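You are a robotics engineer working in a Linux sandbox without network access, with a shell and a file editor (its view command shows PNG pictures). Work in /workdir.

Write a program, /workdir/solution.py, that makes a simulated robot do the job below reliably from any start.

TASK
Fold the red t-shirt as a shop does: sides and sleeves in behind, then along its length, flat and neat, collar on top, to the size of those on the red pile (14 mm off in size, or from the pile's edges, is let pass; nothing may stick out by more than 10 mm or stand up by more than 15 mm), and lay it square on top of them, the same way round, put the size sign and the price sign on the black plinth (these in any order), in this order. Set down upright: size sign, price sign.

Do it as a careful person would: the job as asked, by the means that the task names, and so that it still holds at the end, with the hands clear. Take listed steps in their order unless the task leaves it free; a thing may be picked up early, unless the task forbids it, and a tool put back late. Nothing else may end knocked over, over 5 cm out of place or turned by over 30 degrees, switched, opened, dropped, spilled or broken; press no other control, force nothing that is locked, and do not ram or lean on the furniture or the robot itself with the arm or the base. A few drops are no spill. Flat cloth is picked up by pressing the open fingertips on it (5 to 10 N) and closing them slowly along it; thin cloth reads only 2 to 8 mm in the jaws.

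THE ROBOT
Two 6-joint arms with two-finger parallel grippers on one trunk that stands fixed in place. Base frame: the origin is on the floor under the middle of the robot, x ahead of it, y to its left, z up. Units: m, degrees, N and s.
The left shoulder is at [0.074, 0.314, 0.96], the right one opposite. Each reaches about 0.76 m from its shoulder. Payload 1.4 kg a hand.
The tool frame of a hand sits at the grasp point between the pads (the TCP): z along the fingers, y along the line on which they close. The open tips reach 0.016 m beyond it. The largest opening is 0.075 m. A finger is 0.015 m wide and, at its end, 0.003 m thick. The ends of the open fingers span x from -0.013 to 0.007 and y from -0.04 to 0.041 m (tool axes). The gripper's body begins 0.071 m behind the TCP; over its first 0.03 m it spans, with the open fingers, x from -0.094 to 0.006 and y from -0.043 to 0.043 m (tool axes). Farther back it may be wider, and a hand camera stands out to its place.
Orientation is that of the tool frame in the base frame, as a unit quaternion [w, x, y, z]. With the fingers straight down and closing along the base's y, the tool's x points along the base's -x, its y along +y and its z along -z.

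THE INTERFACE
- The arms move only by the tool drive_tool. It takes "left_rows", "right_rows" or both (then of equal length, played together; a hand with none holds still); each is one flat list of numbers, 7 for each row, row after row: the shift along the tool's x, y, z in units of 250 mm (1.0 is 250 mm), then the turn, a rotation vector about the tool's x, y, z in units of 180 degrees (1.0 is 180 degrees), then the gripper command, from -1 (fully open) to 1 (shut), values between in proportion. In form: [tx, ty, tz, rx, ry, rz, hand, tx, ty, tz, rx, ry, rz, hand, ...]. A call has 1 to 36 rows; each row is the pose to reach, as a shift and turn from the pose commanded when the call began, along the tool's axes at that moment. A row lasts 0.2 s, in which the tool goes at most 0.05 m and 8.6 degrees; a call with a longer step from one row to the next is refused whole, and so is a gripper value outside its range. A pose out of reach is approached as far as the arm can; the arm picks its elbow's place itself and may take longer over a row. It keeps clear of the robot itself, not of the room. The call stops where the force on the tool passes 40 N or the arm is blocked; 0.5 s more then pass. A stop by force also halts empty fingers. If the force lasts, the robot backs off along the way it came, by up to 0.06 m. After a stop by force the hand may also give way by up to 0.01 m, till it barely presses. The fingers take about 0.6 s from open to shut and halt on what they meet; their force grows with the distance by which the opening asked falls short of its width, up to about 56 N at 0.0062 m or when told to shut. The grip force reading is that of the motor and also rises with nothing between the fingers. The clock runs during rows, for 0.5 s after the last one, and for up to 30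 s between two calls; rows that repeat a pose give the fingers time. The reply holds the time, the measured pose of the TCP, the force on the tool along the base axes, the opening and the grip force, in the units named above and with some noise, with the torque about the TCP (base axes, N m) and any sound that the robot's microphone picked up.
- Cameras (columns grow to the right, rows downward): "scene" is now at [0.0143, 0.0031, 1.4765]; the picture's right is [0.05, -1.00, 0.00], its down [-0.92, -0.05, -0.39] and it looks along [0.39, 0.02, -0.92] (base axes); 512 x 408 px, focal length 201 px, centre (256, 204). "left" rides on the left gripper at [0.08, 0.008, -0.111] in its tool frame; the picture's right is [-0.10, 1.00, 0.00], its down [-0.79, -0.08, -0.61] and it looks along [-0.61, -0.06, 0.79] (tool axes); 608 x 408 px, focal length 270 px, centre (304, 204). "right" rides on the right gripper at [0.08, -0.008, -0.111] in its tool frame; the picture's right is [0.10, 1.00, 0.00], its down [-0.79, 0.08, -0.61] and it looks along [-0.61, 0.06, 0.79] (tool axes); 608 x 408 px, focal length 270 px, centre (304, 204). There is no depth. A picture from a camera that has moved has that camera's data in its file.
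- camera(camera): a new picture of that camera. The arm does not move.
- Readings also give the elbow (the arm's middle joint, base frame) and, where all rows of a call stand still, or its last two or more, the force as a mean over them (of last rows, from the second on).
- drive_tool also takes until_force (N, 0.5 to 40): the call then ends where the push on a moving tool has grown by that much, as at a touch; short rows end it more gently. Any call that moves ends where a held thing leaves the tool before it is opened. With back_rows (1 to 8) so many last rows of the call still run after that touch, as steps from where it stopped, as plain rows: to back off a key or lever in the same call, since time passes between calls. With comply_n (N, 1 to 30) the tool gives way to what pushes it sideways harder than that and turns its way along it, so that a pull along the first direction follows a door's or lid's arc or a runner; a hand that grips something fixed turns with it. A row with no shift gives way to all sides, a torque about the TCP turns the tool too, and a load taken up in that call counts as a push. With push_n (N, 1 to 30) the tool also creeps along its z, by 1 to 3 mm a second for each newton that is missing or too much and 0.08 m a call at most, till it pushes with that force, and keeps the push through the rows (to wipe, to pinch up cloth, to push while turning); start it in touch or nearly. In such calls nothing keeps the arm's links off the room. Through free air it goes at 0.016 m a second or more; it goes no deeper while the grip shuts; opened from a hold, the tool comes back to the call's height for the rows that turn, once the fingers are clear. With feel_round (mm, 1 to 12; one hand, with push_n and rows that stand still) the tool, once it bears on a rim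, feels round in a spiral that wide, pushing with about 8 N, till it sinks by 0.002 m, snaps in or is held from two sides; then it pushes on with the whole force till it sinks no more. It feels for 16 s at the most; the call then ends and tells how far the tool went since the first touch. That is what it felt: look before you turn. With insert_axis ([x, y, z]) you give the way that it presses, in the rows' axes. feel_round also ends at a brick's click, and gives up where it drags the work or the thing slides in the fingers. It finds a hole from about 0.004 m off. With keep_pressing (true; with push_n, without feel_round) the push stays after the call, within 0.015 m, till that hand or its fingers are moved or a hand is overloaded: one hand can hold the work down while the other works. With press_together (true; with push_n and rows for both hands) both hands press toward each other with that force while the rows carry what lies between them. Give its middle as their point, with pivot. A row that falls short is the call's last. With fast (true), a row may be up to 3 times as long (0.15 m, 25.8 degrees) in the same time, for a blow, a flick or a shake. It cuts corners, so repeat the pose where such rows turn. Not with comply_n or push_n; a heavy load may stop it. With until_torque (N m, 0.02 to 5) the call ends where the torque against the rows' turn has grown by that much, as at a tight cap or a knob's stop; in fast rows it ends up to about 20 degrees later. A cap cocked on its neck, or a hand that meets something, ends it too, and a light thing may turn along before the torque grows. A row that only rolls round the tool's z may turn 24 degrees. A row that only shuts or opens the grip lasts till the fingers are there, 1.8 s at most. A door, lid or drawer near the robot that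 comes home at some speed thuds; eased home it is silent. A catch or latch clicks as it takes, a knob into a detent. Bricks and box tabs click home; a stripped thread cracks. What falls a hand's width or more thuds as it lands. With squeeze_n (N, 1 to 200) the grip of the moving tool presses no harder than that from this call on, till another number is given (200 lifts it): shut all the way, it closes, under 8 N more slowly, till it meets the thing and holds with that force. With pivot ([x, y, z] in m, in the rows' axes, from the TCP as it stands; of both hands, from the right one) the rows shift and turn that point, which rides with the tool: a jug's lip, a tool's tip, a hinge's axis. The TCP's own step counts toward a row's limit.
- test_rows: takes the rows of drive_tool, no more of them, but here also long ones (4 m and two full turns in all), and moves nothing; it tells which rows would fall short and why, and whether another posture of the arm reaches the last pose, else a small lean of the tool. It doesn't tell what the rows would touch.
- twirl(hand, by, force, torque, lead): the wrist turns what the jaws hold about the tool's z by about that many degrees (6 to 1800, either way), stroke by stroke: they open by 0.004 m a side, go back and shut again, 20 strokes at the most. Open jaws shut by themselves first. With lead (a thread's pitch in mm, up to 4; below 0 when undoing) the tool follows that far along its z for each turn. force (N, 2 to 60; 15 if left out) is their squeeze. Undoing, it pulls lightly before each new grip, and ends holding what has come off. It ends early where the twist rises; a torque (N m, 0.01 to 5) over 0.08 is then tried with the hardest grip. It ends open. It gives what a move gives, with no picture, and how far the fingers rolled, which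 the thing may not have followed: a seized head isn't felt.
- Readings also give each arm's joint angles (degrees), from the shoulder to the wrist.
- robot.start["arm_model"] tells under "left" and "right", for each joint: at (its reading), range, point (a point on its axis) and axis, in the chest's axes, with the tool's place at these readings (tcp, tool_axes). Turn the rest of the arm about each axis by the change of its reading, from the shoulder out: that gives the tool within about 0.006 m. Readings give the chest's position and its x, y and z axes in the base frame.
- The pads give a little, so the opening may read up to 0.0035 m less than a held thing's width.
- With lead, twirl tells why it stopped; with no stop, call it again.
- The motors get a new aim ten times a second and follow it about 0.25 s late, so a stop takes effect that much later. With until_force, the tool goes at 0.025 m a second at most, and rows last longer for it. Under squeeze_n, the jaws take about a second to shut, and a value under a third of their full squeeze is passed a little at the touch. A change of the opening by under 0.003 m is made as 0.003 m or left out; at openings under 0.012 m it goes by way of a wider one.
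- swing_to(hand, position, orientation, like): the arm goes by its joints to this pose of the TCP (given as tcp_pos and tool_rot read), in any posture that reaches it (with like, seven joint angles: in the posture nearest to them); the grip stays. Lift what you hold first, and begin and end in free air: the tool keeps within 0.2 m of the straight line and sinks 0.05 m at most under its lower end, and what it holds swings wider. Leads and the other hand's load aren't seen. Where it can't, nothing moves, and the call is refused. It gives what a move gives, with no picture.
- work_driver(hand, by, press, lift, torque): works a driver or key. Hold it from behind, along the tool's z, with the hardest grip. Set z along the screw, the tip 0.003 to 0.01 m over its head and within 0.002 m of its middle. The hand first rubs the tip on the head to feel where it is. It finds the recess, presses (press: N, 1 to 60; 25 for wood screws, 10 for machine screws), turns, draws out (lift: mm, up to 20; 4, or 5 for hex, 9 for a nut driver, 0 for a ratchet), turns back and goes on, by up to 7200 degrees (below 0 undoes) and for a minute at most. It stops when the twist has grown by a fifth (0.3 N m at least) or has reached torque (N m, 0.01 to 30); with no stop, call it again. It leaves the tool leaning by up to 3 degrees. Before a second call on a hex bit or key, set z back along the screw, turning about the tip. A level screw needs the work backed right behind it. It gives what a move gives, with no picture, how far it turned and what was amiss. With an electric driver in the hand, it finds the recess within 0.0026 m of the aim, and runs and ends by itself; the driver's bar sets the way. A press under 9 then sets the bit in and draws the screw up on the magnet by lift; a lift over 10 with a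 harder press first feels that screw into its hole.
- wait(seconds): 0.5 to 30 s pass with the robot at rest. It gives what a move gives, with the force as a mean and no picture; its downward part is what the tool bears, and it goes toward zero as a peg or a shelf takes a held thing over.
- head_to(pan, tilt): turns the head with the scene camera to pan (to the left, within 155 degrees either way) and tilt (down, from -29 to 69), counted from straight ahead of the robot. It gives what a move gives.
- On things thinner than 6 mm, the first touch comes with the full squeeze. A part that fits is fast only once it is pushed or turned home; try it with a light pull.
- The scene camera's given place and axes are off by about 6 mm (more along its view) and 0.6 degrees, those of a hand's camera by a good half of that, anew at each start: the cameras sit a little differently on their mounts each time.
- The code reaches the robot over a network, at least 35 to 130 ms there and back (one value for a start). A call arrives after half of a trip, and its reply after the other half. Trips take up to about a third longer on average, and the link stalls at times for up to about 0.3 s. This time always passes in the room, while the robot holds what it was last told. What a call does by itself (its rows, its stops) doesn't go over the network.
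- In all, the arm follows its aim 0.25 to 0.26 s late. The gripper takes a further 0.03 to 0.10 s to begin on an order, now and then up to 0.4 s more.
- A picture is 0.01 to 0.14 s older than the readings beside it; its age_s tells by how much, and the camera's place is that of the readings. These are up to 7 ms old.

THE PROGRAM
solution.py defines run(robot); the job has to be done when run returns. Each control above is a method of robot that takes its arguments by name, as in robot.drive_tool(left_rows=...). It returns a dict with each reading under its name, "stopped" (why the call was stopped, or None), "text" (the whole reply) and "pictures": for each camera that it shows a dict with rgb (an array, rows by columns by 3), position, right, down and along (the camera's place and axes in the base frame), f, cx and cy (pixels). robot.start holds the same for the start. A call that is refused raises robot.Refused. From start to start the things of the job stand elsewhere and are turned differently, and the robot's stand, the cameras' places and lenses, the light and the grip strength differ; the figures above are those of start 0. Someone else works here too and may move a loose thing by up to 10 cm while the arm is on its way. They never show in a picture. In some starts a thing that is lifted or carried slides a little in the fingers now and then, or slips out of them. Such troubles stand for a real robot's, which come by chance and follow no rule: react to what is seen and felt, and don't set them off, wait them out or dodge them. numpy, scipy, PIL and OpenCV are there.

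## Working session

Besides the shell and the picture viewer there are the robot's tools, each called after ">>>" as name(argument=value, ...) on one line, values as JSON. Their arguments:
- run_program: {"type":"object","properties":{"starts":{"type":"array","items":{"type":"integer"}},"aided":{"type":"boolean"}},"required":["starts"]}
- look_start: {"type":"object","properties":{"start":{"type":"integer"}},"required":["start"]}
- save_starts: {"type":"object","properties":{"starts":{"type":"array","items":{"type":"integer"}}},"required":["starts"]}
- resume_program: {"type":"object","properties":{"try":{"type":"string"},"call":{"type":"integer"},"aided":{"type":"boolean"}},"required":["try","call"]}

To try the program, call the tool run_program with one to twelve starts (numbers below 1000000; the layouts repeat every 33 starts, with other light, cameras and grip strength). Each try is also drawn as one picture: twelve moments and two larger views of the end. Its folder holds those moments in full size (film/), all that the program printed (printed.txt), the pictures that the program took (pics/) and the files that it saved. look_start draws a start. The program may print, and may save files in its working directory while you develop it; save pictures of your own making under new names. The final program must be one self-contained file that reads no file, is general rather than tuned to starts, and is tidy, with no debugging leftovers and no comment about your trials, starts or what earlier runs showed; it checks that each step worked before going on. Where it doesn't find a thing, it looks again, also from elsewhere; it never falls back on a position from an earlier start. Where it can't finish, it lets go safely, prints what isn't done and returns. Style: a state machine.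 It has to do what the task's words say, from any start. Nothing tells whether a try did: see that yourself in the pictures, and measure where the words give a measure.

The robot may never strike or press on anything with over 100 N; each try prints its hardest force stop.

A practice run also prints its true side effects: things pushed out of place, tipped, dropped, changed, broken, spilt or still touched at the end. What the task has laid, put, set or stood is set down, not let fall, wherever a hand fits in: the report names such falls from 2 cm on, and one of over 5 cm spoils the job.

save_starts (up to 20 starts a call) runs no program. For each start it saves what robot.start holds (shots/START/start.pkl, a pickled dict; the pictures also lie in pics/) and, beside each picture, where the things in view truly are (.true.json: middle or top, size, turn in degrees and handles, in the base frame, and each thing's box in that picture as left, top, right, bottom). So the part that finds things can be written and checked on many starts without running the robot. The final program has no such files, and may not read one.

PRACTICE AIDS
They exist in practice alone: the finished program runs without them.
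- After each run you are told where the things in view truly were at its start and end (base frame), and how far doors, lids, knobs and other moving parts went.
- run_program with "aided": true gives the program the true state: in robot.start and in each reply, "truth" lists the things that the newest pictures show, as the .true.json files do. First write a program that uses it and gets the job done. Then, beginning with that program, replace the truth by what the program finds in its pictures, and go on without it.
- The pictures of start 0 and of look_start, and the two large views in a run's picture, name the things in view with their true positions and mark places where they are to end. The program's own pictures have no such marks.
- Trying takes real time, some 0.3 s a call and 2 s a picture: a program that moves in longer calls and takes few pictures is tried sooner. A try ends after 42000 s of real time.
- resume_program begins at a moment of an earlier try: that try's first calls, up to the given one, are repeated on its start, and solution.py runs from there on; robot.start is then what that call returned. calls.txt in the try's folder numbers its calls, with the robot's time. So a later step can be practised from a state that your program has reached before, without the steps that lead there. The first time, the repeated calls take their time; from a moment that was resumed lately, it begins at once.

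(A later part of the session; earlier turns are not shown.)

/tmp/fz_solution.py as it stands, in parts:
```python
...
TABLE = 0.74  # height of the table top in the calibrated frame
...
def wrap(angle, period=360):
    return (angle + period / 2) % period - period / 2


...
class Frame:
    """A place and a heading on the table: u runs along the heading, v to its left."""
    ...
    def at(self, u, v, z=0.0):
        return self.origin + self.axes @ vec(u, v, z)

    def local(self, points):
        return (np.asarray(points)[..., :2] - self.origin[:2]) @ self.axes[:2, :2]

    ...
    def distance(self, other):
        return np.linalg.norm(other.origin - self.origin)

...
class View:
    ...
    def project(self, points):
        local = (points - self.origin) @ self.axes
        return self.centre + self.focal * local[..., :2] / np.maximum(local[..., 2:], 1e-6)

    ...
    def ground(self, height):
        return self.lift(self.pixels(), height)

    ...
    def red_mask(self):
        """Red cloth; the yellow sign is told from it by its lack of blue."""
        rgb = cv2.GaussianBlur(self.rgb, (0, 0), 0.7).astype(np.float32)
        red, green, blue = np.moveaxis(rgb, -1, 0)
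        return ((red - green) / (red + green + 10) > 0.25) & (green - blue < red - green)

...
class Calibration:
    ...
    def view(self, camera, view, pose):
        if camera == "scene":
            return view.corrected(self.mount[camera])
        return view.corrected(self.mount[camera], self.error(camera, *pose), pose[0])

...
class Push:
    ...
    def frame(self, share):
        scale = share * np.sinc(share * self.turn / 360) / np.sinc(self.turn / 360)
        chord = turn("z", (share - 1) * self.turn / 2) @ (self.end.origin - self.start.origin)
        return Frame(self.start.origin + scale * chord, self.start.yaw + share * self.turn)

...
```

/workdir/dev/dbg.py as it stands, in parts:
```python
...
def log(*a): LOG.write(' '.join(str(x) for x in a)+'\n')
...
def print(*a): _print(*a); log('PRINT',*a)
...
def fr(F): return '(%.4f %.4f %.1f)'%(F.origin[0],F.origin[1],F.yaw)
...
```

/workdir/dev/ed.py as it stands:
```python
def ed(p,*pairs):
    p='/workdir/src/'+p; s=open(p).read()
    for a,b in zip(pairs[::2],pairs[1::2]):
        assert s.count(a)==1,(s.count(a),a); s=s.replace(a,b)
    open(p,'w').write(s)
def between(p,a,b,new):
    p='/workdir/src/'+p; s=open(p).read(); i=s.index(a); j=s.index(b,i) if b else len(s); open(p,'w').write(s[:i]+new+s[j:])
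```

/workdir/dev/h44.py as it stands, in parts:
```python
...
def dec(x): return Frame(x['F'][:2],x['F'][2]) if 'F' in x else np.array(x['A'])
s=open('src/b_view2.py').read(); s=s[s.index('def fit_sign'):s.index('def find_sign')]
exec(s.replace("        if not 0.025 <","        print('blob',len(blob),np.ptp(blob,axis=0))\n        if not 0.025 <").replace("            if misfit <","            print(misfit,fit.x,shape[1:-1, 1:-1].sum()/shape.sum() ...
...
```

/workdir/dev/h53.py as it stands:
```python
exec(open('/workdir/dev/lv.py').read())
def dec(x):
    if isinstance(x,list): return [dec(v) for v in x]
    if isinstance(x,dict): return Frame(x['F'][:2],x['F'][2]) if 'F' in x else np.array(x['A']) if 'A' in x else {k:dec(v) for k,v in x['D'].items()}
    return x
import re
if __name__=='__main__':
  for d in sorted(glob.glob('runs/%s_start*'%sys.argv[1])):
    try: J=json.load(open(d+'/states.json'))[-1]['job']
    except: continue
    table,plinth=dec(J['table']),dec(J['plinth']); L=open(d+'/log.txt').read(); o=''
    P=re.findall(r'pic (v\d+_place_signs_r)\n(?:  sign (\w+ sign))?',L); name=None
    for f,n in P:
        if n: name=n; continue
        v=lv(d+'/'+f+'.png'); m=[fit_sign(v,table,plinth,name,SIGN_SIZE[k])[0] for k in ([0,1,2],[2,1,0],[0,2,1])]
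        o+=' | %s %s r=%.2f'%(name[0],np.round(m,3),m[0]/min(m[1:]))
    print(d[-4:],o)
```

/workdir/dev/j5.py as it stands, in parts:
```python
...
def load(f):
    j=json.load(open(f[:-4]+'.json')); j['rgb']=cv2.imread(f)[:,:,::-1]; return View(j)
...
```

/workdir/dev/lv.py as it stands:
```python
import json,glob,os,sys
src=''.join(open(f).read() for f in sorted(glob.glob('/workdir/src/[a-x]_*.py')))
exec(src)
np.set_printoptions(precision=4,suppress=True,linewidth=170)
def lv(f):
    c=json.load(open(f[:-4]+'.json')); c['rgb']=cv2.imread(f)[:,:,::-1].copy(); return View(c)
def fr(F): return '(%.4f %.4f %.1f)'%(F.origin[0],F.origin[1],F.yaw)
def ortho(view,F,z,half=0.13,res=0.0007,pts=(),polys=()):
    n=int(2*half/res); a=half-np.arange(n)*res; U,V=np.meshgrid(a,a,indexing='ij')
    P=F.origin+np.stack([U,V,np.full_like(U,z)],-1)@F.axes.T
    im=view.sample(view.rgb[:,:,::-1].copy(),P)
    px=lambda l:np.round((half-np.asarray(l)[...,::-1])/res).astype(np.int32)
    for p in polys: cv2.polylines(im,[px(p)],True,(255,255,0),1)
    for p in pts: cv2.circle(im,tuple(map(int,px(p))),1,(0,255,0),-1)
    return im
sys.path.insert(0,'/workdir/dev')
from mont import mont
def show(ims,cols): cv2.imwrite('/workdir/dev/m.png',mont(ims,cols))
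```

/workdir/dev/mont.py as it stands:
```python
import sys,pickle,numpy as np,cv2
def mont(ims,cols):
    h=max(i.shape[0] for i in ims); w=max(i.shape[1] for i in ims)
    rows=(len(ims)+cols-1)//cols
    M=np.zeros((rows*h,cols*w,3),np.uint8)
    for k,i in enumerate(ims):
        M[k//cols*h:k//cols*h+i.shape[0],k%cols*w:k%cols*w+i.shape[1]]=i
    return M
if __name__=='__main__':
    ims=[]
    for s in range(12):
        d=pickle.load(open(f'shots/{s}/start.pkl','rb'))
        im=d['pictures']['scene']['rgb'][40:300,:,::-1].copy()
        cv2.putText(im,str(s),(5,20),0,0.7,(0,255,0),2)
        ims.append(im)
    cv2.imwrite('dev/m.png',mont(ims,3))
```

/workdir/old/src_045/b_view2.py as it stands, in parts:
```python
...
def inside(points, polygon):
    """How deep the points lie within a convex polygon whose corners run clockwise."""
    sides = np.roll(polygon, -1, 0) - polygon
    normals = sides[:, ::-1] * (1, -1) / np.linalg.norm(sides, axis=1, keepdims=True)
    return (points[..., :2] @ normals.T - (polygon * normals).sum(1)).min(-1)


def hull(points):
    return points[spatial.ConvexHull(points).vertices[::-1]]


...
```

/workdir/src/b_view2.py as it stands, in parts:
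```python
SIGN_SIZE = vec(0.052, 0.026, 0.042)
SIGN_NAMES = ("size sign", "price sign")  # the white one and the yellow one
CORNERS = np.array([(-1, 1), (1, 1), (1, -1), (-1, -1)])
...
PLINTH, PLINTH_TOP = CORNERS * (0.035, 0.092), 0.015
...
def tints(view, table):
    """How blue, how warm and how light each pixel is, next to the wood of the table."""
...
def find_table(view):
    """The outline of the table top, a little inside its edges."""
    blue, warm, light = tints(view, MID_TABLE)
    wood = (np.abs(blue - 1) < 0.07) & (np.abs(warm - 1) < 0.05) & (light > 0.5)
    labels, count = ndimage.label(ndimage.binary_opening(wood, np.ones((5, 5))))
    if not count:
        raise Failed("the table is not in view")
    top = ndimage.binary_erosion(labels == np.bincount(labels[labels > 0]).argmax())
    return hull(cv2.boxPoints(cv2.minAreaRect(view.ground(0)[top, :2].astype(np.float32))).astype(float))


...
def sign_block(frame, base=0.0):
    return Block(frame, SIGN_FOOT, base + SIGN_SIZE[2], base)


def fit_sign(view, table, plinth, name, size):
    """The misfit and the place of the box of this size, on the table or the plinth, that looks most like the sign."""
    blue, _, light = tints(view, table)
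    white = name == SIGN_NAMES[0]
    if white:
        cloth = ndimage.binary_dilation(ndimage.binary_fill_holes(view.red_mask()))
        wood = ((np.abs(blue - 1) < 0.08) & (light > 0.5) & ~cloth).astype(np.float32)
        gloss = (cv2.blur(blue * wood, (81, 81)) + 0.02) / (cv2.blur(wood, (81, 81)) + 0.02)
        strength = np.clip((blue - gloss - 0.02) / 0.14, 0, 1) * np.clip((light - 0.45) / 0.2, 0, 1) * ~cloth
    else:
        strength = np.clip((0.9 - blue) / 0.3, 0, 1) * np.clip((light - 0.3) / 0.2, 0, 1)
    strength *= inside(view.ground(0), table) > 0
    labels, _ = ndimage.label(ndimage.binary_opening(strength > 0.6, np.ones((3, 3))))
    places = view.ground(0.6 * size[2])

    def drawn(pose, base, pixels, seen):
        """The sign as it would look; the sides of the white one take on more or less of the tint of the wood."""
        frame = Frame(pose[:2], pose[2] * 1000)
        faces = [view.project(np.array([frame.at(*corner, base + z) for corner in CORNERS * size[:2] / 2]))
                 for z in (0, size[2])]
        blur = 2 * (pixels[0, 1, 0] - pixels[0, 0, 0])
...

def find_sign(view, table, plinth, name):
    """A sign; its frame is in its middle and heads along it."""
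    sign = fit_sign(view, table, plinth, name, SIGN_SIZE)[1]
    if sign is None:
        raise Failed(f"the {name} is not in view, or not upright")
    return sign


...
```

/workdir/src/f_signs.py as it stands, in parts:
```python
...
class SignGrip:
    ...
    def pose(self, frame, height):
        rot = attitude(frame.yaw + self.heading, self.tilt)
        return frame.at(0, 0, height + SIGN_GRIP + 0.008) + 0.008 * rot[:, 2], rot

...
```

View /workdir/dev/m.png

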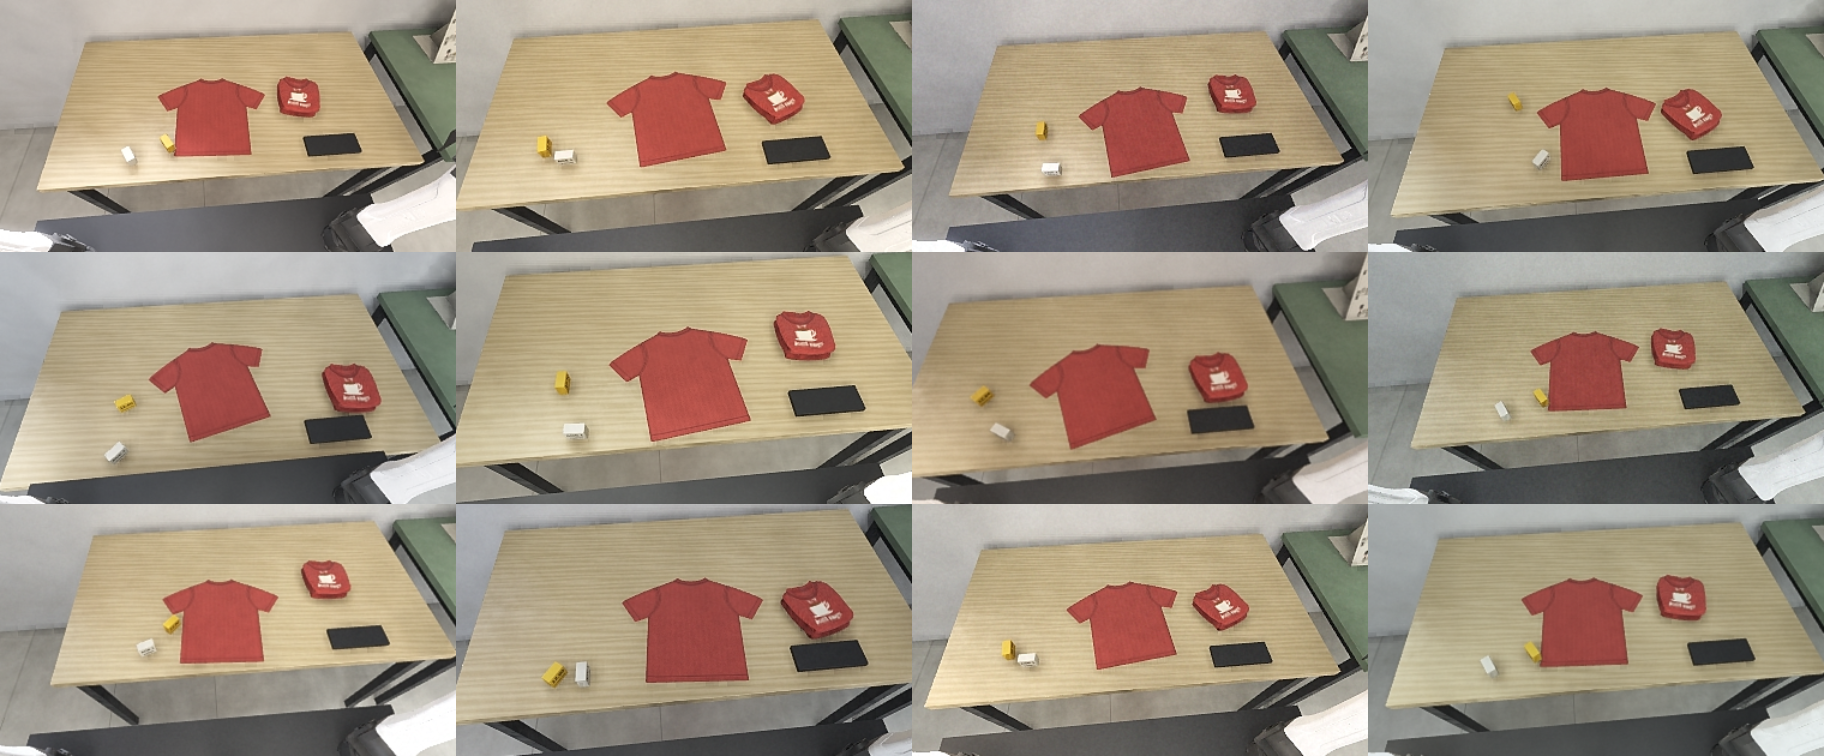

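```bash
cd /workdir && cat > dev/j7.py <<'E'
# sign fits on all logged views
__name__='x'
exec(open('/workdir/dev/h53.py').read())
M={};T=[]
for d in sorted(glob.glob('runs/0[5-9]?_start*')):
    if not os.path.exists(d+'/states.json') or not os.path.exists(d+'/v03_survey_s.png'): continue
    J=json.load(open(d+'/states.json'))[-1]['job']; L=open(d+'/log.txt').read()
    if not J.get('plinth'): continue
    tb=find_table(lv(d+'/v03_survey_s.png')); old=dec(J['table']); T.append((*(tb.min(0)-old.min(0)),*(tb.max(0)-old.max(0))))
    if np.abs(T[-1]).max()>0.006: print(d,'table',np.round(T[-1],3))
    for f,n,x,y,a in re.findall(r'pic (v\d+_\w+_[lrs])\n  sign (size sign) \((\S+) (\S+) (\S+)\)',L)+([('v%02d_clear_room_s'%k,'size sign',.366,.262,30) for k in (6,7,8)] if '079_start2350' in d else []):
        if f[-1]=='s' and int(f[1:3])%3 and '2350' not in d or not os.path.exists(d+'/'+f+'.png'): continue
        m,b=fit_sign(lv(d+'/'+f+'.png'),tb,dec(J['plinth']),n,SIGN_SIZE)
        M.setdefault((n,f[-1]=='s'),[]).append(m)
        if b is None or b.frame.distance(Frame((float(x),float(y)),0))>0.003 or m>0.12: print(d,f,n,round(m,3),b and fr(b.frame),x,y,a)
print(len(T),np.percentile(T,(0,50,100),axis=0).round(3).tolist())
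for k,m in M.items(): print(k,len(m),np.percentile(m,(50,95,100)))
E
python3 dev/j7.py > /tmp/j7_old.txt &
sleep 3; python3 - <<'E'
exec(open('/workdir/dev/ed.py').read())
ed('b_view2.py','''    wood = (np.abs(blue - 1) < 0.07) & (np.abs(warm - 1) < 0.05) & (light > 0.5)
''','''    leeway = 1 + 6 * np.clip(light - 1.1, 0, 0.25)  # gloss makes the wood both lighter and paler
    wood = (np.abs(blue - 1) < 0.07 * leeway) & (np.abs(warm - 1) < 0.05 * leeway) & (light > 0.5)
''','''def fit_sign(view, table, plinth, name, size):
    """The misfit and the place of the box of this size, on the table or the plinth, that looks most like the sign."""
    blue, _, light = tints(view, table)
    white = name == SIGN_NAMES[0]
    if white:
        cloth = ndimage.binary_dilation(ndimage.binary_fill_holes(view.red_mask()))
        wood = ((np.abs(blue - 1) < 0.08) & (light > 0.5) & ~cloth).astype(np.float32)
        gloss = (cv2.blur(blue * wood, (81, 81)) + 0.02) / (cv2.blur(wood, (81, 81)) + 0.02)
        strength = np.clip((blue - gloss - 0.02) / 0.14, 0, 1) * np.clip((light - 0.45) / 0.2, 0, 1) * ~cloth
    else:
        strength = np.clip((0.9 - blue) / 0.3, 0, 1) * np.clip((light - 0.3) / 0.2, 0, 1)
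    strength *= inside(view.ground(0), table) > 0
''','''def sign_colour(view, table, white):
    """How white, or else how yellow, each pixel over the table is, from 0 to 1."""
    blue, _, light = tints(view, table)
    free = inside(view.ground(0), table) > 0
    if not white:
        return np.clip((0.9 - blue) / 0.3, 0, 1) * np.clip((light - 0.3) / 0.2, 0, 1) * free
    free &= ~ndimage.binary_dilation(ndimage.binary_fill_holes(view.red_mask()))
    gloss, window = 0, (int(0.15 * view.focal / (view.origin[2] - TABLE)),) * 2
    for _ in range(4):
        wood = (free & (np.abs(blue - 1 - gloss) < 0.07) & (light > 0.5)).astype(np.float32)
        gloss = cv2.blur((blue - 1) * wood, window) / (cv2.blur(wood, window) + 0.02)
    whiteness = (blue - 1.02 - gloss) / (0.14 - 0.4 * gloss)
    return np.clip(whiteness, 0, 1) * np.clip((light - 0.45) / 0.2, 0, 1) * free


def fit_sign(view, table, plinth, name, size):
    """The misfit and the place of the box of this size, on the table or the plinth, that looks most like the sign."""
    white = name == SIGN_NAMES[0]
    strength = sign_colour(view, table, white)
''')
E
python3 dev/j7.py > /tmp/j7_new.txt; wait; tail -12 /tmp/j7_old.txt; echo; tail -22 /tmp/j7_new.txt
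```

```text
runs/058_start2206 v09_clear_room_s size sign 0.173 (0.3413 0.2349 -89.0) 0.3413 0.2349 -89.1
runs/059_start2086 v10_clear_room_l size sign 0.134 (0.4425 0.2699 26.7) 0.4425 0.2699 26.7
runs/059_start2206 v06_clear_room_s size sign 0.176 (0.3420 0.2367 89.7) 0.3420 0.2367 89.6
runs/059_start2206 v09_clear_room_s size sign 0.18 (0.3421 0.2362 -89.1) 0.3421 0.2362 -89.1
runs/061_start2200 v08_clear_room_l size sign 0.163 (0.2840 0.2909 -45.0) 0.2845 0.2904 -45.3
runs/061_start2200 v09_clear_room_l size sign 0.171 (0.3282 0.3023 -45.2) 0.3282 0.3023 -45.2
runs/079_start2350 v06_clear_room_s size sign 0.25 None 0.366 0.262 30
runs/079_start2350 v07_clear_room_s size sign 0.25 None 0.366 0.262 30
runs/079_start2350 v08_clear_room_s size sign 0.25 None 0.366 0.262 30
114 [[-0.008, -0.005, 0.0, 0.0], [0.0, 0.0, 0.0, 0.0], [0.0, 0.0, 0.006, 0.006]]
('size sign', True) 422 [0.0409 0.0902 0.25  ]
('size sign', False) 352 [0.007  0.0185 0.171 ]

runs/050_start2086 v08_clear_room_l size sign 0.181 (0.8023 0.2594 2.1) 0.3600 0.2639 30.5
runs/050_start2092 table [-0.001 -0.001  0.006  0.008]
runs/054_start2112 table [-0.007 -0.005  0.001  0.002]
runs/054_start2125 table [-0.001 -0.001  0.006  0.001]
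runs/054_start2138 table [-0.004 -0.003  0.007  0.004]
runs/055_start2177 table [-0.008 -0.003  0.001  0.006]
runs/059_start2086 v10_clear_room_l size sign 0.191 (0.4423 0.2697 26.6) 0.4425 0.2699 26.7
runs/059_start2086 v36_centre_shirt_l size sign 0.25 None 0.3289 0.4801 0.5
runs/059_start2098 v12_clear_room_s size sign 0.126 (0.3518 0.4820 0.7) 0.3518 0.4817 1.0
runs/061_start2200 v08_clear_room_l size sign 0.159 (0.2844 0.2906 -45.0) 0.2845 0.2904 -45.3
runs/061_start2200 v09_clear_room_l size sign 0.168 (0.3283 0.3025 -45.5) 0.3282 0.3023 -45.2
runs/064_start2289 table [ 0.     0.    -0.001  0.008]
runs/070_start2332 table [-0.006 -0.001  0.004  0.005]
runs/079_start2350 v07_clear_room_s size sign 0.06 (0.3671 0.2653 28.5) 0.366 0.262 30
runs/079_start2350 v08_clear_room_s size sign 0.083 (0.3624 0.2621 28.8) 0.366 0.262 30
114 [[-0.008, -0.005, -0.001, -0.0], [0.0, 0.0, 0.0, 0.0], [0.001, 0.001, 0.007, 0.008]]
('size sign', True) 422 [0.0423 0.0828 0.126 ]
('size sign', False) 352 [0.0075 0.024  0.25  ]
```

>>> save_starts(starts=[3020,3021,3022,3023,3024,3025,3026,3027,3028,3029,3030,3031,3032,3033,3034,3035,3036,3037,3038,3039])

```text
shots/3020: start.pkl, pics/000_scene.true.json, pics/000_right.true.json, pics/000_left.true.json
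shots/3021: start.pkl, pics/000_scene.true.json, pics/000_right.true.json, pics/000_left.true.json
shots/3022: start.pkl, pics/000_scene.true.json, pics/000_right.true.json, pics/000_left.true.json
shots/3023: start.pkl, pics/000_scene.true.json, pics/000_right.true.json, pics/000_left.true.json
shots/3024: start.pkl, pics/000_scene.true.json, pics/000_right.true.json, pics/000_left.true.json
shots/3025: start.pkl, pics/000_scene.true.json, pics/000_right.true.json, pics/000_left.true.json
shots/3026: start.pkl, pics/000_scene.true.json, pics/000_right.true.json, pics/000_left.true.json
shots/3027: start.pkl, pics/000_scene.true.json, pics/000_right.true.json, pics/000_left.true.json
shots/3028: start.pkl, pics/000_scene.true.json, pics/000_right.true.json, pics/000_left.true.json
shots/3029: start.pkl, pics/000_scene.true.json, pics/000_right.true.json, pics/000_left.true.json
shots/3030: start.pkl, pics/000_scene.true.json, pics/000_right.true.json, pics/000_left.true.json
shots/3031: start.pkl, pics/000_scene.true.json, pics/000_right.true.json, pics/000_left.true.json
shots/3032: start.pkl, pics/000_scene.true.json, pics/000_right.true.json, pics/000_left.true.json
shots/3033: start.pkl, pics/000_scene.true.json, pics/000_right.true.json, pics/000_left.true.json
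shots/3034: start.pkl, pics/000_scene.true.json, pics/000_right.true.json, pics/000_left.true.json
shots/3035: start.pkl, pics/000_scene.true.json, pics/000_right.true.json, pics/000_left.true.json
shots/3036: start.pkl, pics/000_scene.true.json, pics/000_right.true.json, pics/000_left.true.json
shots/3037: start.pkl, pics/000_scene.true.json, pics/000_right.true.json, pics/000_left.true.json
shots/3038: start.pkl, pics/000_scene.true.json, pics/000_right.true.json, pics/000_left.true.json
shots/3039: start.pkl, pics/000_scene.true.json, pics/000_right.true.json, pics/000_left.true.json
```

>>> save_starts(starts=[3040,3041,3042,3043,3044,3045,3046,3047,3048,3049,3050,3051,3052,3053,3054,3055,3056,3057,3058,3059])

```text
shots/3040: start.pkl, pics/000_scene.true.json, pics/000_right.true.json, pics/000_left.true.json
shots/3041: start.pkl, pics/000_scene.true.json, pics/000_right.true.json, pics/000_left.true.json
shots/3042: start.pkl, pics/000_scene.true.json, pics/000_right.true.json, pics/000_left.true.json
shots/3043: start.pkl, pics/000_scene.true.json, pics/000_right.true.json, pics/000_left.true.json
shots/3044: start.pkl, pics/000_scene.true.json, pics/000_right.true.json, pics/000_left.true.json
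shots/3045: start.pkl, pics/000_scene.true.json, pics/000_right.true.json, pics/000_left.true.json
shots/3046: start.pkl, pics/000_scene.true.json, pics/000_right.true.json, pics/000_left.true.json
shots/3047: start.pkl, pics/000_scene.true.json, pics/000_right.true.json, pics/000_left.true.json
shots/3048: start.pkl, pics/000_scene.true.json, pics/000_right.true.json, pics/000_left.true.json
shots/3049: start.pkl, pics/000_scene.true.json, pics/000_right.true.json, pics/000_left.true.json
shots/3050: start.pkl, pics/000_scene.true.json, pics/000_right.true.json, pics/000_left.true.json
shots/3051: start.pkl, pics/000_scene.true.json, pics/000_right.true.json, pics/000_left.true.json
shots/3052: start.pkl, pics/000_scene.true.json, pics/000_right.true.json, pics/000_left.true.json
shots/3053: start.pkl, pics/000_scene.true.json, pics/000_right.true.json, pics/000_left.true.json
shots/3054: start.pkl, pics/000_scene.true.json, pics/000_right.true.json, pics/000_left.true.json
shots/3055: start.pkl, pics/000_scene.true.json, pics/000_right.true.json, pics/000_left.true.json
shots/3056: start.pkl, pics/000_scene.true.json, pics/000_right.true.json, pics/000_left.true.json
shots/3057: start.pkl, pics/000_scene.true.json, pics/000_right.true.json, pics/000_left.true.json
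shots/3058: start.pkl, pics/000_scene.true.json, pics/000_right.true.json, pics/000_left.true.json
shots/3059: start.pkl, pics/000_scene.true.json, pics/000_right.true.json, pics/000_left.true.json
```

>>> save_starts(starts=[3060,3061,3062,3063,3064,3065,3066,3067,3068,3069,3070,3071,3072,3073,3074,3075,3076,3077,3078,3079])

```text
shots/3060: start.pkl, pics/000_scene.true.json, pics/000_right.true.json, pics/000_left.true.json
shots/3061: start.pkl, pics/000_scene.true.json, pics/000_right.true.json, pics/000_left.true.json
shots/3062: start.pkl, pics/000_scene.true.json, pics/000_right.true.json, pics/000_left.true.json
shots/3063: start.pkl, pics/000_scene.true.json, pics/000_right.true.json, pics/000_left.true.json
shots/3064: start.pkl, pics/000_scene.true.json, pics/000_right.true.json, pics/000_left.true.json
shots/3065: start.pkl, pics/000_scene.true.json, pics/000_right.true.json, pics/000_left.true.json
shots/3066: start.pkl, pics/000_scene.true.json, pics/000_right.true.json, pics/000_left.true.json
shots/3067: start.pkl, pics/000_scene.true.json, pics/000_right.true.json, pics/000_left.true.json
shots/3068: start.pkl, pics/000_scene.true.json, pics/000_right.true.json, pics/000_left.true.json
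shots/3069: start.pkl, pics/000_scene.true.json, pics/000_right.true.json, pics/000_left.true.json
shots/3070: start.pkl, pics/000_scene.true.json, pics/000_right.true.json, pics/000_left.true.json
shots/3071: start.pkl, pics/000_scene.true.json, pics/000_right.true.json, pics/000_left.true.json
shots/3072: start.pkl, pics/000_scene.true.json, pics/000_right.true.json, pics/000_left.true.json
shots/3073: start.pkl, pics/000_scene.true.json, pics/000_right.true.json, pics/000_left.true.json
shots/3074: start.pkl, pics/000_scene.true.json, pics/000_right.true.json, pics/000_left.true.json
shots/3075: start.pkl, pics/000_scene.true.json, pics/000_right.true.json, pics/000_left.true.json
shots/3076: start.pkl, pics/000_scene.true.json, pics/000_right.true.json, pics/000_left.true.json
shots/3077: start.pkl, pics/000_scene.true.json, pics/000_right.true.json, pics/000_left.true.json
shots/3078: start.pkl, pics/000_scene.true.json, pics/000_right.true.json, pics/000_left.true.json
shots/3079: start.pkl, pics/000_scene.true.json, pics/000_right.true.json, pics/000_left.true.json
```

>>> save_starts(starts=[3080,3081,3082,3083,3084,3085,3086,3087,3088,3089,3090,3091,3092,3093,3094,3095,3096,3097,3098,3099])

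```text
shots/3080: start.pkl, pics/000_scene.true.json, pics/000_right.true.json, pics/000_left.true.json
shots/3081: start.pkl, pics/000_scene.true.json, pics/000_right.true.json, pics/000_left.true.json
shots/3082: start.pkl, pics/000_scene.true.json, pics/000_right.true.json, pics/000_left.true.json
shots/3083: start.pkl, pics/000_scene.true.json, pics/000_right.true.json, pics/000_left.true.json
shots/3084: start.pkl, pics/000_scene.true.json, pics/000_right.true.json, pics/000_left.true.json
shots/3085: start.pkl, pics/000_scene.true.json, pics/000_right.true.json, pics/000_left.true.json
shots/3086: start.pkl, pics/000_scene.true.json, pics/000_right.true.json, pics/000_left.true.json
shots/3087: start.pkl, pics/000_scene.true.json, pics/000_right.true.json, pics/000_left.true.json
shots/3088: start.pkl, pics/000_scene.true.json, pics/000_right.true.json, pics/000_left.true.json
shots/3089: start.pkl, pics/000_scene.true.json, pics/000_right.true.json, pics/000_left.true.json
shots/3090: start.pkl, pics/000_scene.true.json, pics/000_right.true.json, pics/000_left.true.json
shots/3091: start.pkl, pics/000_scene.true.json, pics/000_right.true.json, pics/000_left.true.json
shots/3092: start.pkl, pics/000_scene.true.json, pics/000_right.true.json, pics/000_left.true.json
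shots/3093: start.pkl, pics/000_scene.true.json, pics/000_right.true.json, pics/000_left.true.json
shots/3094: start.pkl, pics/000_scene.true.json, pics/000_right.true.json, pics/000_left.true.json
shots/3095: start.pkl, pics/000_scene.true.json, pics/000_right.true.json, pics/000_left.true.json
shots/3096: start.pkl, pics/000_scene.true.json, pics/000_right.true.json, pics/000_left.true.json
shots/3097: start.pkl, pics/000_scene.true.json, pics/000_right.true.json, pics/000_left.true.json
shots/3098: start.pkl, pics/000_scene.true.json, pics/000_right.true.json, pics/000_left.true.json
shots/3099: start.pkl, pics/000_scene.true.json, pics/000_right.true.json, pics/000_left.true.json
```

>>> save_starts(starts=[3100,3101,3102,3103,3104,3105,3106,3107,3108,3109,3110,3111,3112,3113,3114,3115,3116,3117,3118,3119])

```text
shots/3100: start.pkl, pics/000_scene.true.json, pics/000_right.true.json, pics/000_left.true.json
shots/3101: start.pkl, pics/000_scene.true.json, pics/000_right.true.json, pics/000_left.true.json
shots/3102: start.pkl, pics/000_scene.true.json, pics/000_right.true.json, pics/000_left.true.json
shots/3103: start.pkl, pics/000_scene.true.json, pics/000_right.true.json, pics/000_left.true.json
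shots/3104: start.pkl, pics/000_scene.true.json, pics/000_right.true.json, pics/000_left.true.json
shots/3105: start.pkl, pics/000_scene.true.json, pics/000_right.true.json, pics/000_left.true.json
shots/3106: start.pkl, pics/000_scene.true.json, pics/000_right.true.json, pics/000_left.true.json
shots/3107: start.pkl, pics/000_scene.true.json, pics/000_right.true.json, pics/000_left.true.json
shots/3108: start.pkl, pics/000_scene.true.json, pics/000_right.true.json, pics/000_left.true.json
shots/3109: start.pkl, pics/000_scene.true.json, pics/000_right.true.json, pics/000_left.true.json
shots/3110: start.pkl, pics/000_scene.true.json, pics/000_right.true.json, pics/000_left.true.json
shots/3111: start.pkl, pics/000_scene.true.json, pics/000_right.true.json, pics/000_left.true.json
shots/3112: start.pkl, pics/000_scene.true.json, pics/000_right.true.json, pics/000_left.true.json
shots/3113: start.pkl, pics/000_scene.true.json, pics/000_right.true.json, pics/000_left.true.json
shots/3114: start.pkl, pics/000_scene.true.json, pics/000_right.true.json, pics/000_left.true.json
shots/3115: start.pkl, pics/000_scene.true.json, pics/000_right.true.json, pics/000_left.true.json
shots/3116: start.pkl, pics/000_scene.true.json, pics/000_right.true.json, pics/000_left.true.json
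shots/3117: start.pkl, pics/000_scene.true.json, pics/000_right.true.json, pics/000_left.true.json
shots/3118: start.pkl, pics/000_scene.true.json, pics/000_right.true.json, pics/000_left.true.json
shots/3119: start.pkl, pics/000_scene.true.json, pics/000_right.true.json, pics/000_left.true.json
```

>>> save_starts(starts=[3120,3121,3122,3123,3124,3125,3126,3127,3128,3129,3130,3131,3132,3133,3134,3135,3136,3137,3138,3139])

```text
shots/3120: start.pkl, pics/000_scene.true.json, pics/000_right.true.json, pics/000_left.true.json
shots/3121: start.pkl, pics/000_scene.true.json, pics/000_right.true.json, pics/000_left.true.json
shots/3122: start.pkl, pics/000_scene.true.json, pics/000_right.true.json, pics/000_left.true.json
shots/3123: start.pkl, pics/000_scene.true.json, pics/000_right.true.json, pics/000_left.true.json
shots/3124: start.pkl, pics/000_scene.true.json, pics/000_right.true.json, pics/000_left.true.json
shots/3125: start.pkl, pics/000_scene.true.json, pics/000_right.true.json, pics/000_left.true.json
shots/3126: start.pkl, pics/000_scene.true.json, pics/000_right.true.json, pics/000_left.true.json
shots/3127: start.pkl, pics/000_scene.true.json, pics/000_right.true.json, pics/000_left.true.json
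shots/3128: start.pkl, pics/000_scene.true.json, pics/000_right.true.json, pics/000_left.true.json
shots/3129: start.pkl, pics/000_scene.true.json, pics/000_right.true.json, pics/000_left.true.json
shots/3130: start.pkl, pics/000_scene.true.json, pics/000_right.true.json, pics/000_left.true.json
shots/3131: start.pkl, pics/000_scene.true.json, pics/000_right.true.json, pics/000_left.true.json
shots/3132: start.pkl, pics/000_scene.true.json, pics/000_right.true.json, pics/000_left.true.json
shots/3133: start.pkl, pics/000_scene.true.json, pics/000_right.true.json, pics/000_left.true.json
shots/3134: start.pkl, pics/000_scene.true.json, pics/000_right.true.json, pics/000_left.true.json
shots/3135: start.pkl, pics/000_scene.true.json, pics/000_right.true.json, pics/000_left.true.json
shots/3136: start.pkl, pics/000_scene.true.json, pics/000_right.true.json, pics/000_left.true.json
shots/3137: start.pkl, pics/000_scene.true.json, pics/000_right.true.json, pics/000_left.true.json
shots/3138: start.pkl, pics/000_scene.true.json, pics/000_right.true.json, pics/000_left.true.json
shots/3139: start.pkl, pics/000_scene.true.json, pics/000_right.true.json, pics/000_left.true.json
```

>>> save_starts(starts=[3140,3141,3142,3143,3144,3145,3146,3147,3148,3149,3150,3151,3152,3153,3154,3155,3156,3157,3158,3159])

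```text
shots/3140: start.pkl, pics/000_scene.true.json, pics/000_right.true.json, pics/000_left.true.json
shots/3141: start.pkl, pics/000_scene.true.json, pics/000_right.true.json, pics/000_left.true.json
shots/3142: start.pkl, pics/000_scene.true.json, pics/000_right.true.json, pics/000_left.true.json
shots/3143: start.pkl, pics/000_scene.true.json, pics/000_right.true.json, pics/000_left.true.json
shots/3144: start.pkl, pics/000_scene.true.json, pics/000_right.true.json, pics/000_left.true.json
shots/3145: start.pkl, pics/000_scene.true.json, pics/000_right.true.json, pics/000_left.true.json
shots/3146: start.pkl, pics/000_scene.true.json, pics/000_right.true.json, pics/000_left.true.json
shots/3147: start.pkl, pics/000_scene.true.json, pics/000_right.true.json, pics/000_left.true.json
shots/3148: start.pkl, pics/000_scene.true.json, pics/000_right.true.json, pics/000_left.true.json
shots/3149: start.pkl, pics/000_scene.true.json, pics/000_right.true.json, pics/000_left.true.json
shots/3150: start.pkl, pics/000_scene.true.json, pics/000_right.true.json, pics/000_left.true.json
shots/3151: start.pkl, pics/000_scene.true.json, pics/000_right.true.json, pics/000_left.true.json
shots/3152: start.pkl, pics/000_scene.true.json, pics/000_right.true.json, pics/000_left.true.json
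shots/3153: start.pkl, pics/000_scene.true.json, pics/000_right.true.json, pics/000_left.true.json
shots/3154: start.pkl, pics/000_scene.true.json, pics/000_right.true.json, pics/000_left.true.json
shots/3155: start.pkl, pics/000_scene.true.json, pics/000_right.true.json, pics/000_left.true.json
shots/3156: start.pkl, pics/000_scene.true.json, pics/000_right.true.json, pics/000_left.true.json
shots/3157: start.pkl, pics/000_scene.true.json, pics/000_right.true.json, pics/000_left.true.json
shots/3158: start.pkl, pics/000_scene.true.json, pics/000_right.true.json, pics/000_left.true.json
shots/3159: start.pkl, pics/000_scene.true.json, pics/000_right.true.json, pics/000_left.true.json
```

```bash
cd /workdir && cat > dev/j8.py <<'E'
__name__='x'
exec(open('/workdir/dev/h53.py').read())
ims=[]
for f in sys.argv[1:]:
    d=os.path.dirname(f); J=json.load(open(d+'/states.json'))[-1]['job']; tb=dec(J['table']); v=lv(f); b,w,l=tints(v,tb)
    g=lambda a:cv2.applyColorMap((np.clip(a,0,1)*255).astype(np.uint8),cv2.COLORMAP_JET)
    ims+=[cv2.resize(x,None,fx=0.7,fy=0.7,interpolation=cv2.INTER_AREA) for x in (v.rgb[:,:,::-1],g((b-0.9)/0.4),g(l/1.6),g(sign_colour(v,tb,True)))]
    m,s=fit_sign(v,tb,dec(J['plinth']),'size sign',SIGN_SIZE); print(f,round(m,3),s and fr(s.frame))
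show(ims,4)
E
python3 dev/j8.py runs/050_start2086/v08_clear_room_l.png runs/059_start2086/v36_centre_shirt_l.png runs/061_start2200/v09_clear_room_l.png
```

```text
runs/050_start2086/v08_clear_room_l.png 0.175 (0.8038 0.2584 17.0)
runs/059_start2086/v36_centre_shirt_l.png 0.25 None
runs/061_start2200/v09_clear_room_l.png 0.168 (0.3283 0.3025 -45.5)
```

View /workdir/dev/m.png

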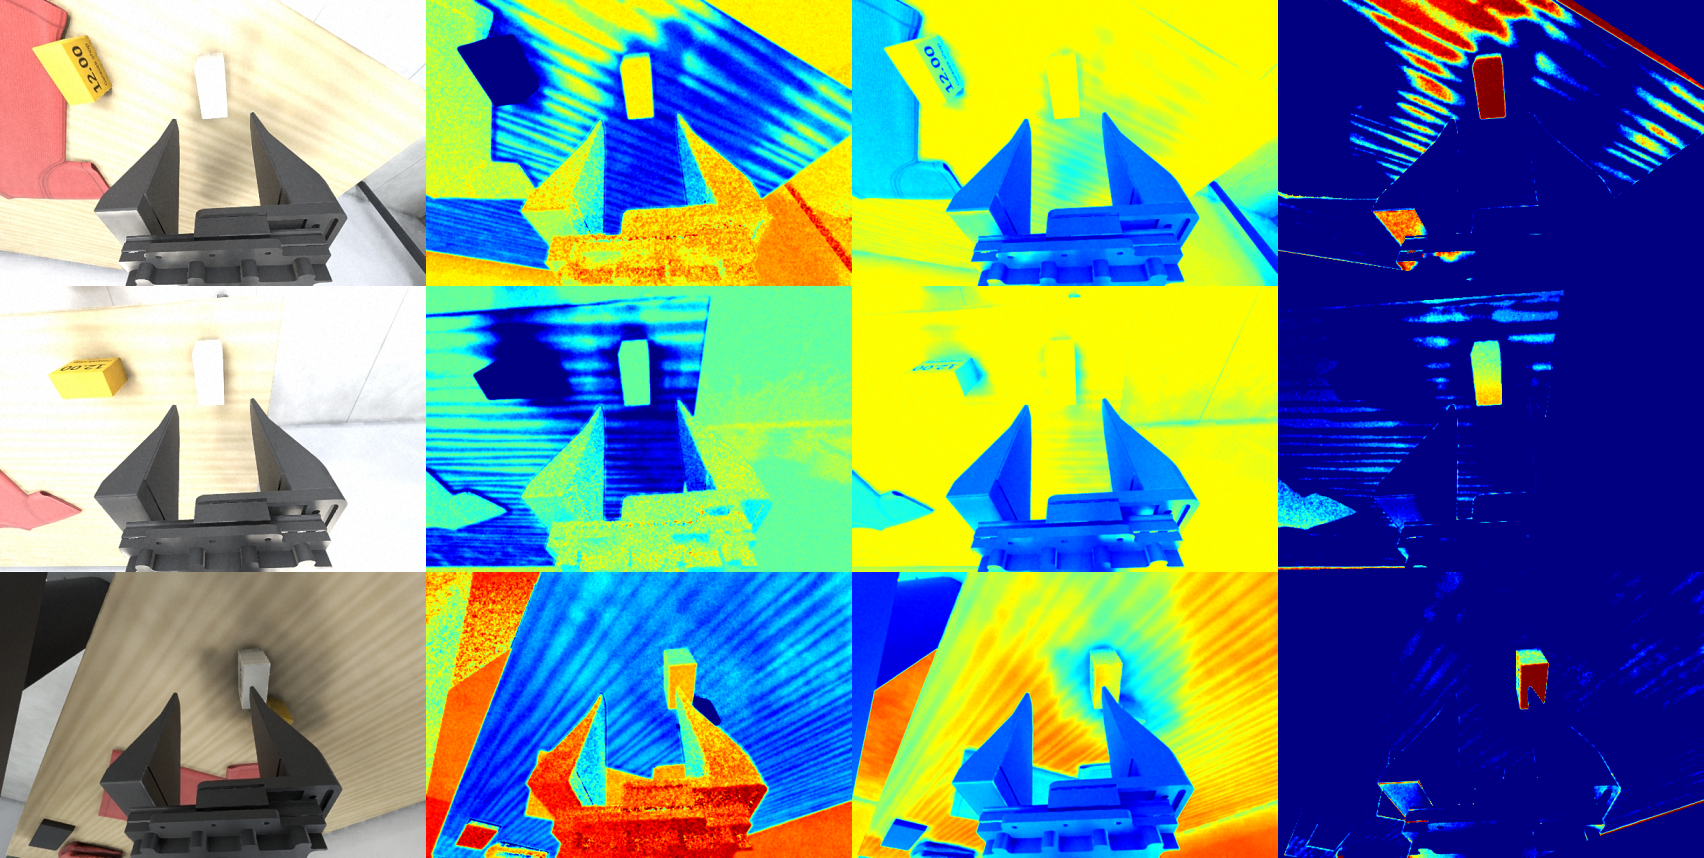

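```bash
cd /workdir && python3 - <<'E'
exec(open('/workdir/dev/ed.py').read())
ed('b_view2.py','''    gloss, window = 0, (int(0.15 * view.focal / (view.origin[2] - TABLE)),) * 2
''','''    gloss, window = 0, (min(int(0.15 * view.focal / (view.origin[2] - TABLE)), 81),) * 2
''')
s=open('src/b_view2.py').read()
a=s.index('def fit_sign('); b=s.index('def find_sign(')
s=s[:a]+'''def draw_sign(view, frame, base, size, pixels):
    """The share of each pixel that the top of a box of this size would cover, and the share of its sides."""
    faces = [view.project(np.array([frame.at(*corner, base + z) for corner in CORNERS * size[:2] / 2]))
             for z in (0, size[2])]
    blur = 2 * (pixels[0, 1, 0] - pixels[0, 0, 0])
    whole, top = (np.clip(0.5 + inside(pixels, hull(p)) / blur, 0, 1) for p in (np.vstack(faces), faces[1]))
    return top, whole - top


def fit_sign(view, table, plinth, name, size, level=0.6):
    """The misfit and the place of the box of this size, on the table or the plinth, that looks most like the sign."""
    white = name == SIGN_NAMES[0]
    colour = sign_colour(view, table, white)
    labels, _ = ndimage.label(ndimage.binary_opening(colour > level, np.ones((3, 3))))
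    places = view.ground(0.6 * size[2])

    def drawn(pose, base, pixels, seen):
        """The sign as it would look; the sides of the white one take on more or less of the tint of the wood."""
        top, sides = draw_sign(view, Frame(pose[:2], pose[2] * 1000), base, size, pixels)
        return top + sides * (np.clip((sides * (seen - top)).sum() / ((sides**2).sum() + 1), 0, 1) if white else 1)

    best = (0.25, None)
    for label, box in enumerate(ndimage.find_objects(labels), 1):
        own = labels[box] == label
        blob = places[box][own, :2]
        if not 0.025 < np.ptp(blob, axis=0).max() < 0.15:
            continue
        base = PLINTH_TOP * (inside(plinth.local(blob.mean(0)), PLINTH) > 0)
        margin = sum(own.shape) // 5 + 2
        step = margin // 8 + 1
        window = tuple(slice(max(s.start - margin, 0), s.stop + margin, step) for s in box)
        pixels, seen = view.pixels()[window], cv2.blur(colour, (2 * step - 1,) * 2)[window]
        seen = np.minimum(seen / np.percentile(colour[box][own], 80), 1)
        for yaw in (0, 0.06, 0.12):
            fit = optimize.least_squares(lambda pose: (drawn(pose, base, pixels, seen) - seen).ravel(),
                                         np.r_[blob.mean(0), yaw], x_scale=0.01, max_nfev=40)
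            shape = drawn(fit.x, base, pixels, seen)
            misfit = 2 * fit.cost / (shape**2).sum().clip(1)
            if misfit < best[0] and shape[1:-1, 1:-1].sum() > 0.97 * shape.sum():
                best = (misfit, sign_block(Frame(fit.x[:2], wrap(fit.x[2] * 1000, 180)), base))
    return best


'''+s[b:]
open('src/b_view2.py','w').write(s)
ed('b_view2.py','''    """A sign; its frame is in its middle and heads along it."""
    sign = fit_sign(view, table, plinth, name, SIGN_SIZE)[1]
    if sign is None:
''','''    """A sign; its frame is in its middle and heads along it. In glare it takes other levels to tell it from wood."""
    fits = []
    for level in (0.6, 0.95, 0.35):
        fits.append(fit_sign(view, table, plinth, name, SIGN_SIZE, level))
        if fits[-1][0] < 0.13:
            break
    sign = min(fits, key=lambda fit: fit[0])[1]
    if sign is None:
''')
E
sed -i 's/m,b=fit_sign(lv(d+.\/.+f+..png.),tb,dec(J\[.plinth.\]),n,SIGN_SIZE)/m,b=fs(lv(d+"\/"+f+".png"),tb,dec(J["plinth"]),n)/; s/^M={};T=\[\]/M={};T=[]\ndef fs(*a):\n    F=[]\n    for l in (0.6,0.95,0.35):\n        F.append(fit_sign(*a,SIGN_SIZE,l))\n        if F[-1][0]<0.13: break\n    return min(F,key=lambda f:f[0])/' dev/j7.py; python3 dev/j7.py | grep -v table | tail -20
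```

```text
runs/059_start2098 v12_clear_room_s size sign 0.126 (0.3518 0.4820 0.7) 0.3518 0.4817 1.0
runs/061_start2200 v08_clear_room_l size sign 0.146 (0.2833 0.2914 -44.8) 0.2845 0.2904 -45.3
runs/061_start2200 v09_clear_room_l size sign 0.162 (0.3281 0.3022 -46.2) 0.3282 0.3023 -45.2
runs/079_start2350 v07_clear_room_s size sign 0.06 (0.3671 0.2653 28.5) 0.366 0.262 30
runs/079_start2350 v08_clear_room_s size sign 0.083 (0.3624 0.2621 28.8) 0.366 0.262 30
114 [[-0.008, -0.005, -0.001, -0.0], [0.0, 0.0, 0.0, 0.0], [0.001, 0.001, 0.007, 0.008]]
('size sign', True) 422 [0.0423 0.0828 0.126 ]
('size sign', False) 352 [0.0069 0.0149 0.1615]
```

```bash
cd /workdir && cat > dev/j9.py <<'E'
# extremes of light and cameras among saved starts
exec(open('/workdir/dev/lv.py').read())
R={}
D=sorted(glob.glob('shots/3???'))+[glob.glob('runs/0[5-7]*_start%d'%k)[0] for k in (2086,2350,10024,2202)]
for d in D:
    k=d.split('start')[-1].split('/')[-1]; r=R[k]={}
    for cam in ('scene','left','right'):
        v=lv(d+'/pics/000_%s.png'%cam); g=v.ground(0); rgb=cv2.GaussianBlur(v.rgb,(0,0),1.5).astype(float)+2
        Rr,G,B=np.moveaxis(rgb,-1,0)
        on=(g[...,0]>0.36-(0.1 if cam=='scene' else 0))&(g[...,0]<0.85)&(np.abs(g[...,1]+0.05)<0.55)
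        if cam!='scene': on[160:,130:480]=False
        wood=on&(G-B>0.5*(Rr-G))&(G-B>0.04*G); wood&=G>0.7*np.percentile(G[wood],85); wood=ndimage.binary_erosion(wood,iterations=2)
        red=ndimage.binary_erosion(on&((Rr-G)/(Rr+G+10)>0.15)&(G-B<0.4*(Rr-G)),iterations=2)
        r[cam+' G']=np.median(G[wood]); r[cam+' woodred']=np.median(((Rr-G)/(Rr+G+10))[wood]); r[cam+' B/G']=np.median((B/G)[wood])
        if red.sum()>50: r[cam+' red']=np.median(((Rr-G)/(Rr+G+10))[red])
        if cam=='scene':
            r['gloss']=np.percentile((B/G)[wood&(G>np.median(G[wood]))],95)/np.median((B/G)[wood])
            x=v.rgb[...,1].astype(np.float32); r['sharp']=np.percentile(np.abs(cv2.Laplacian(x,-1)),99.5)/np.percentile(np.abs(cv2.Laplacian(cv2.GaussianBlur(x,(0,0),2),-1)),99.5)
            c=v.rgb[...,2]/(x+2); r['noise']=np.median(np.abs(c-cv2.GaussianBlur(c,(0,0),2))[wood])*100
for n in sorted({n for r in R.values() for n in r}):
    s=sorted((r[n],k) for k,r in R.items() if n in r and np.isfinite(r[n])); f=lambda s:' '.join('%s:%.3g'%(k,x) for x,k in s)
    print('%14s'%n,f(s[:4]),'.. %.3g ..'%s[len(s)//2][0],f(s[-4:]))
E
python3 dev/j9.py 2>&1 | grep -v -i warn | tail -16
```

```text
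Traceback (most recent call last):
  File "/workdir/dev/j9.py", line 8, in <module>
    v=lv(d+'/pics/000_%s.png'%cam); g=v.ground(0); rgb=cv2.GaussianBlur(v.rgb,(0,0),1.5).astype(float)+2
  File "<string>", line 6, in lv
FileNotFoundError: [Errno 2] No such file or directory: 'runs/056_start2202/pics/000_scene.json'
```

```bash
cd /workdir; sed -i "s#\[glob.glob('runs/0\[5-7\]\*_start%d'%k)\[0\] for k in (2086,2350,10024,2202)\]#[f.split('/pics')[0] for k in (2086,2350,10024,2202) for f in glob.glob('runs/0[5-7]*_start%d/pics/000_scene.json'%k)[:1]]#" dev/j9.py; python3 dev/j9.py 2>&1 | grep -v -i warn | tail -16; df -h /workdir | tail -1
```

```text
         gloss 3055:1.02 2086:1.02 3009:1.02 3027:1.02 .. 1.04 .. 3086:1.27 3133:1.27 3080:1.29 3107:1.31
      left B/G 10024:0.731 3107:0.733 3072:0.743 3048:0.75 .. 0.801 .. 3045:0.848 3090:0.849 3115:0.858 3106:0.867
        left G 3127:134 3137:146 3072:147 3065:152 .. 182 .. 3011:230 3059:230 2086:237 3155:250
      left red 3133:0.234 3052:0.25 3097:0.259 3148:0.262 .. 0.312 .. 3032:0.371 3004:0.374 3150:0.377 3138:0.382
  left woodred 3133:-0.0262 3063:-0.00266 3087:-0.00251 3065:0.00637 .. 0.0452 .. 3128:0.0729 3004:0.073 3138:0.0769 10024:0.0975
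         noise 3063:0.501 3116:0.525 3094:0.578 3039:0.596 .. 0.828 .. 3092:1.06 3133:1.06 3122:1.08 3069:1.09
     right B/G 3133:0.751 3107:0.753 3006:0.755 3099:0.757 .. 0.8 .. 3044:0.849 3020:0.85 3000:0.85 2086:0.853
       right G 3073:145 3122:148 3062:156 3066:156 .. 186 .. 3132:221 3090:224 3105:228 3143:229
     right red 3085:0.301 3121:0.31 3004:0.315 3019:0.318 .. 0.349 .. 3057:0.377 3142:0.379 3075:0.382 3041:0.389
 right woodred 3004:-0.00541 3020:0.0023 3044:0.00703 3131:0.0149 .. 0.0429 .. 3041:0.0664 3038:0.0708 3075:0.0709 3099:0.0811
     scene B/G 3107:0.709 3028:0.73 3080:0.738 3010:0.74 .. 0.785 .. 3116:0.838 3129:0.869 3042:0.875 3063:0.9
       scene G 3057:136 3034:137 3077:138 3125:138 .. 167 .. 3067:196 3035:197 3011:207 3042:256
     scene red 3129:0.295 3042:0.325 3132:0.325 3011:0.329 .. 0.361 .. 3099:0.386 3075:0.39 3003:0.402 3063:0.403
 scene woodred 3129:-0.0248 3042:0 3132:0.00896 3011:0.016 .. 0.0486 .. 3107:0.0757 3080:0.0765 3075:0.0796 3003:0.0957
         sharp 3139:9.31 3110:9.38 3087:9.51 3017:9.59 .. 17.5 .. 3065:26.2 3108:27.1 3032:27.2 3115:28.4
/dev/vda        252G  7.3G   74G   9% /
```

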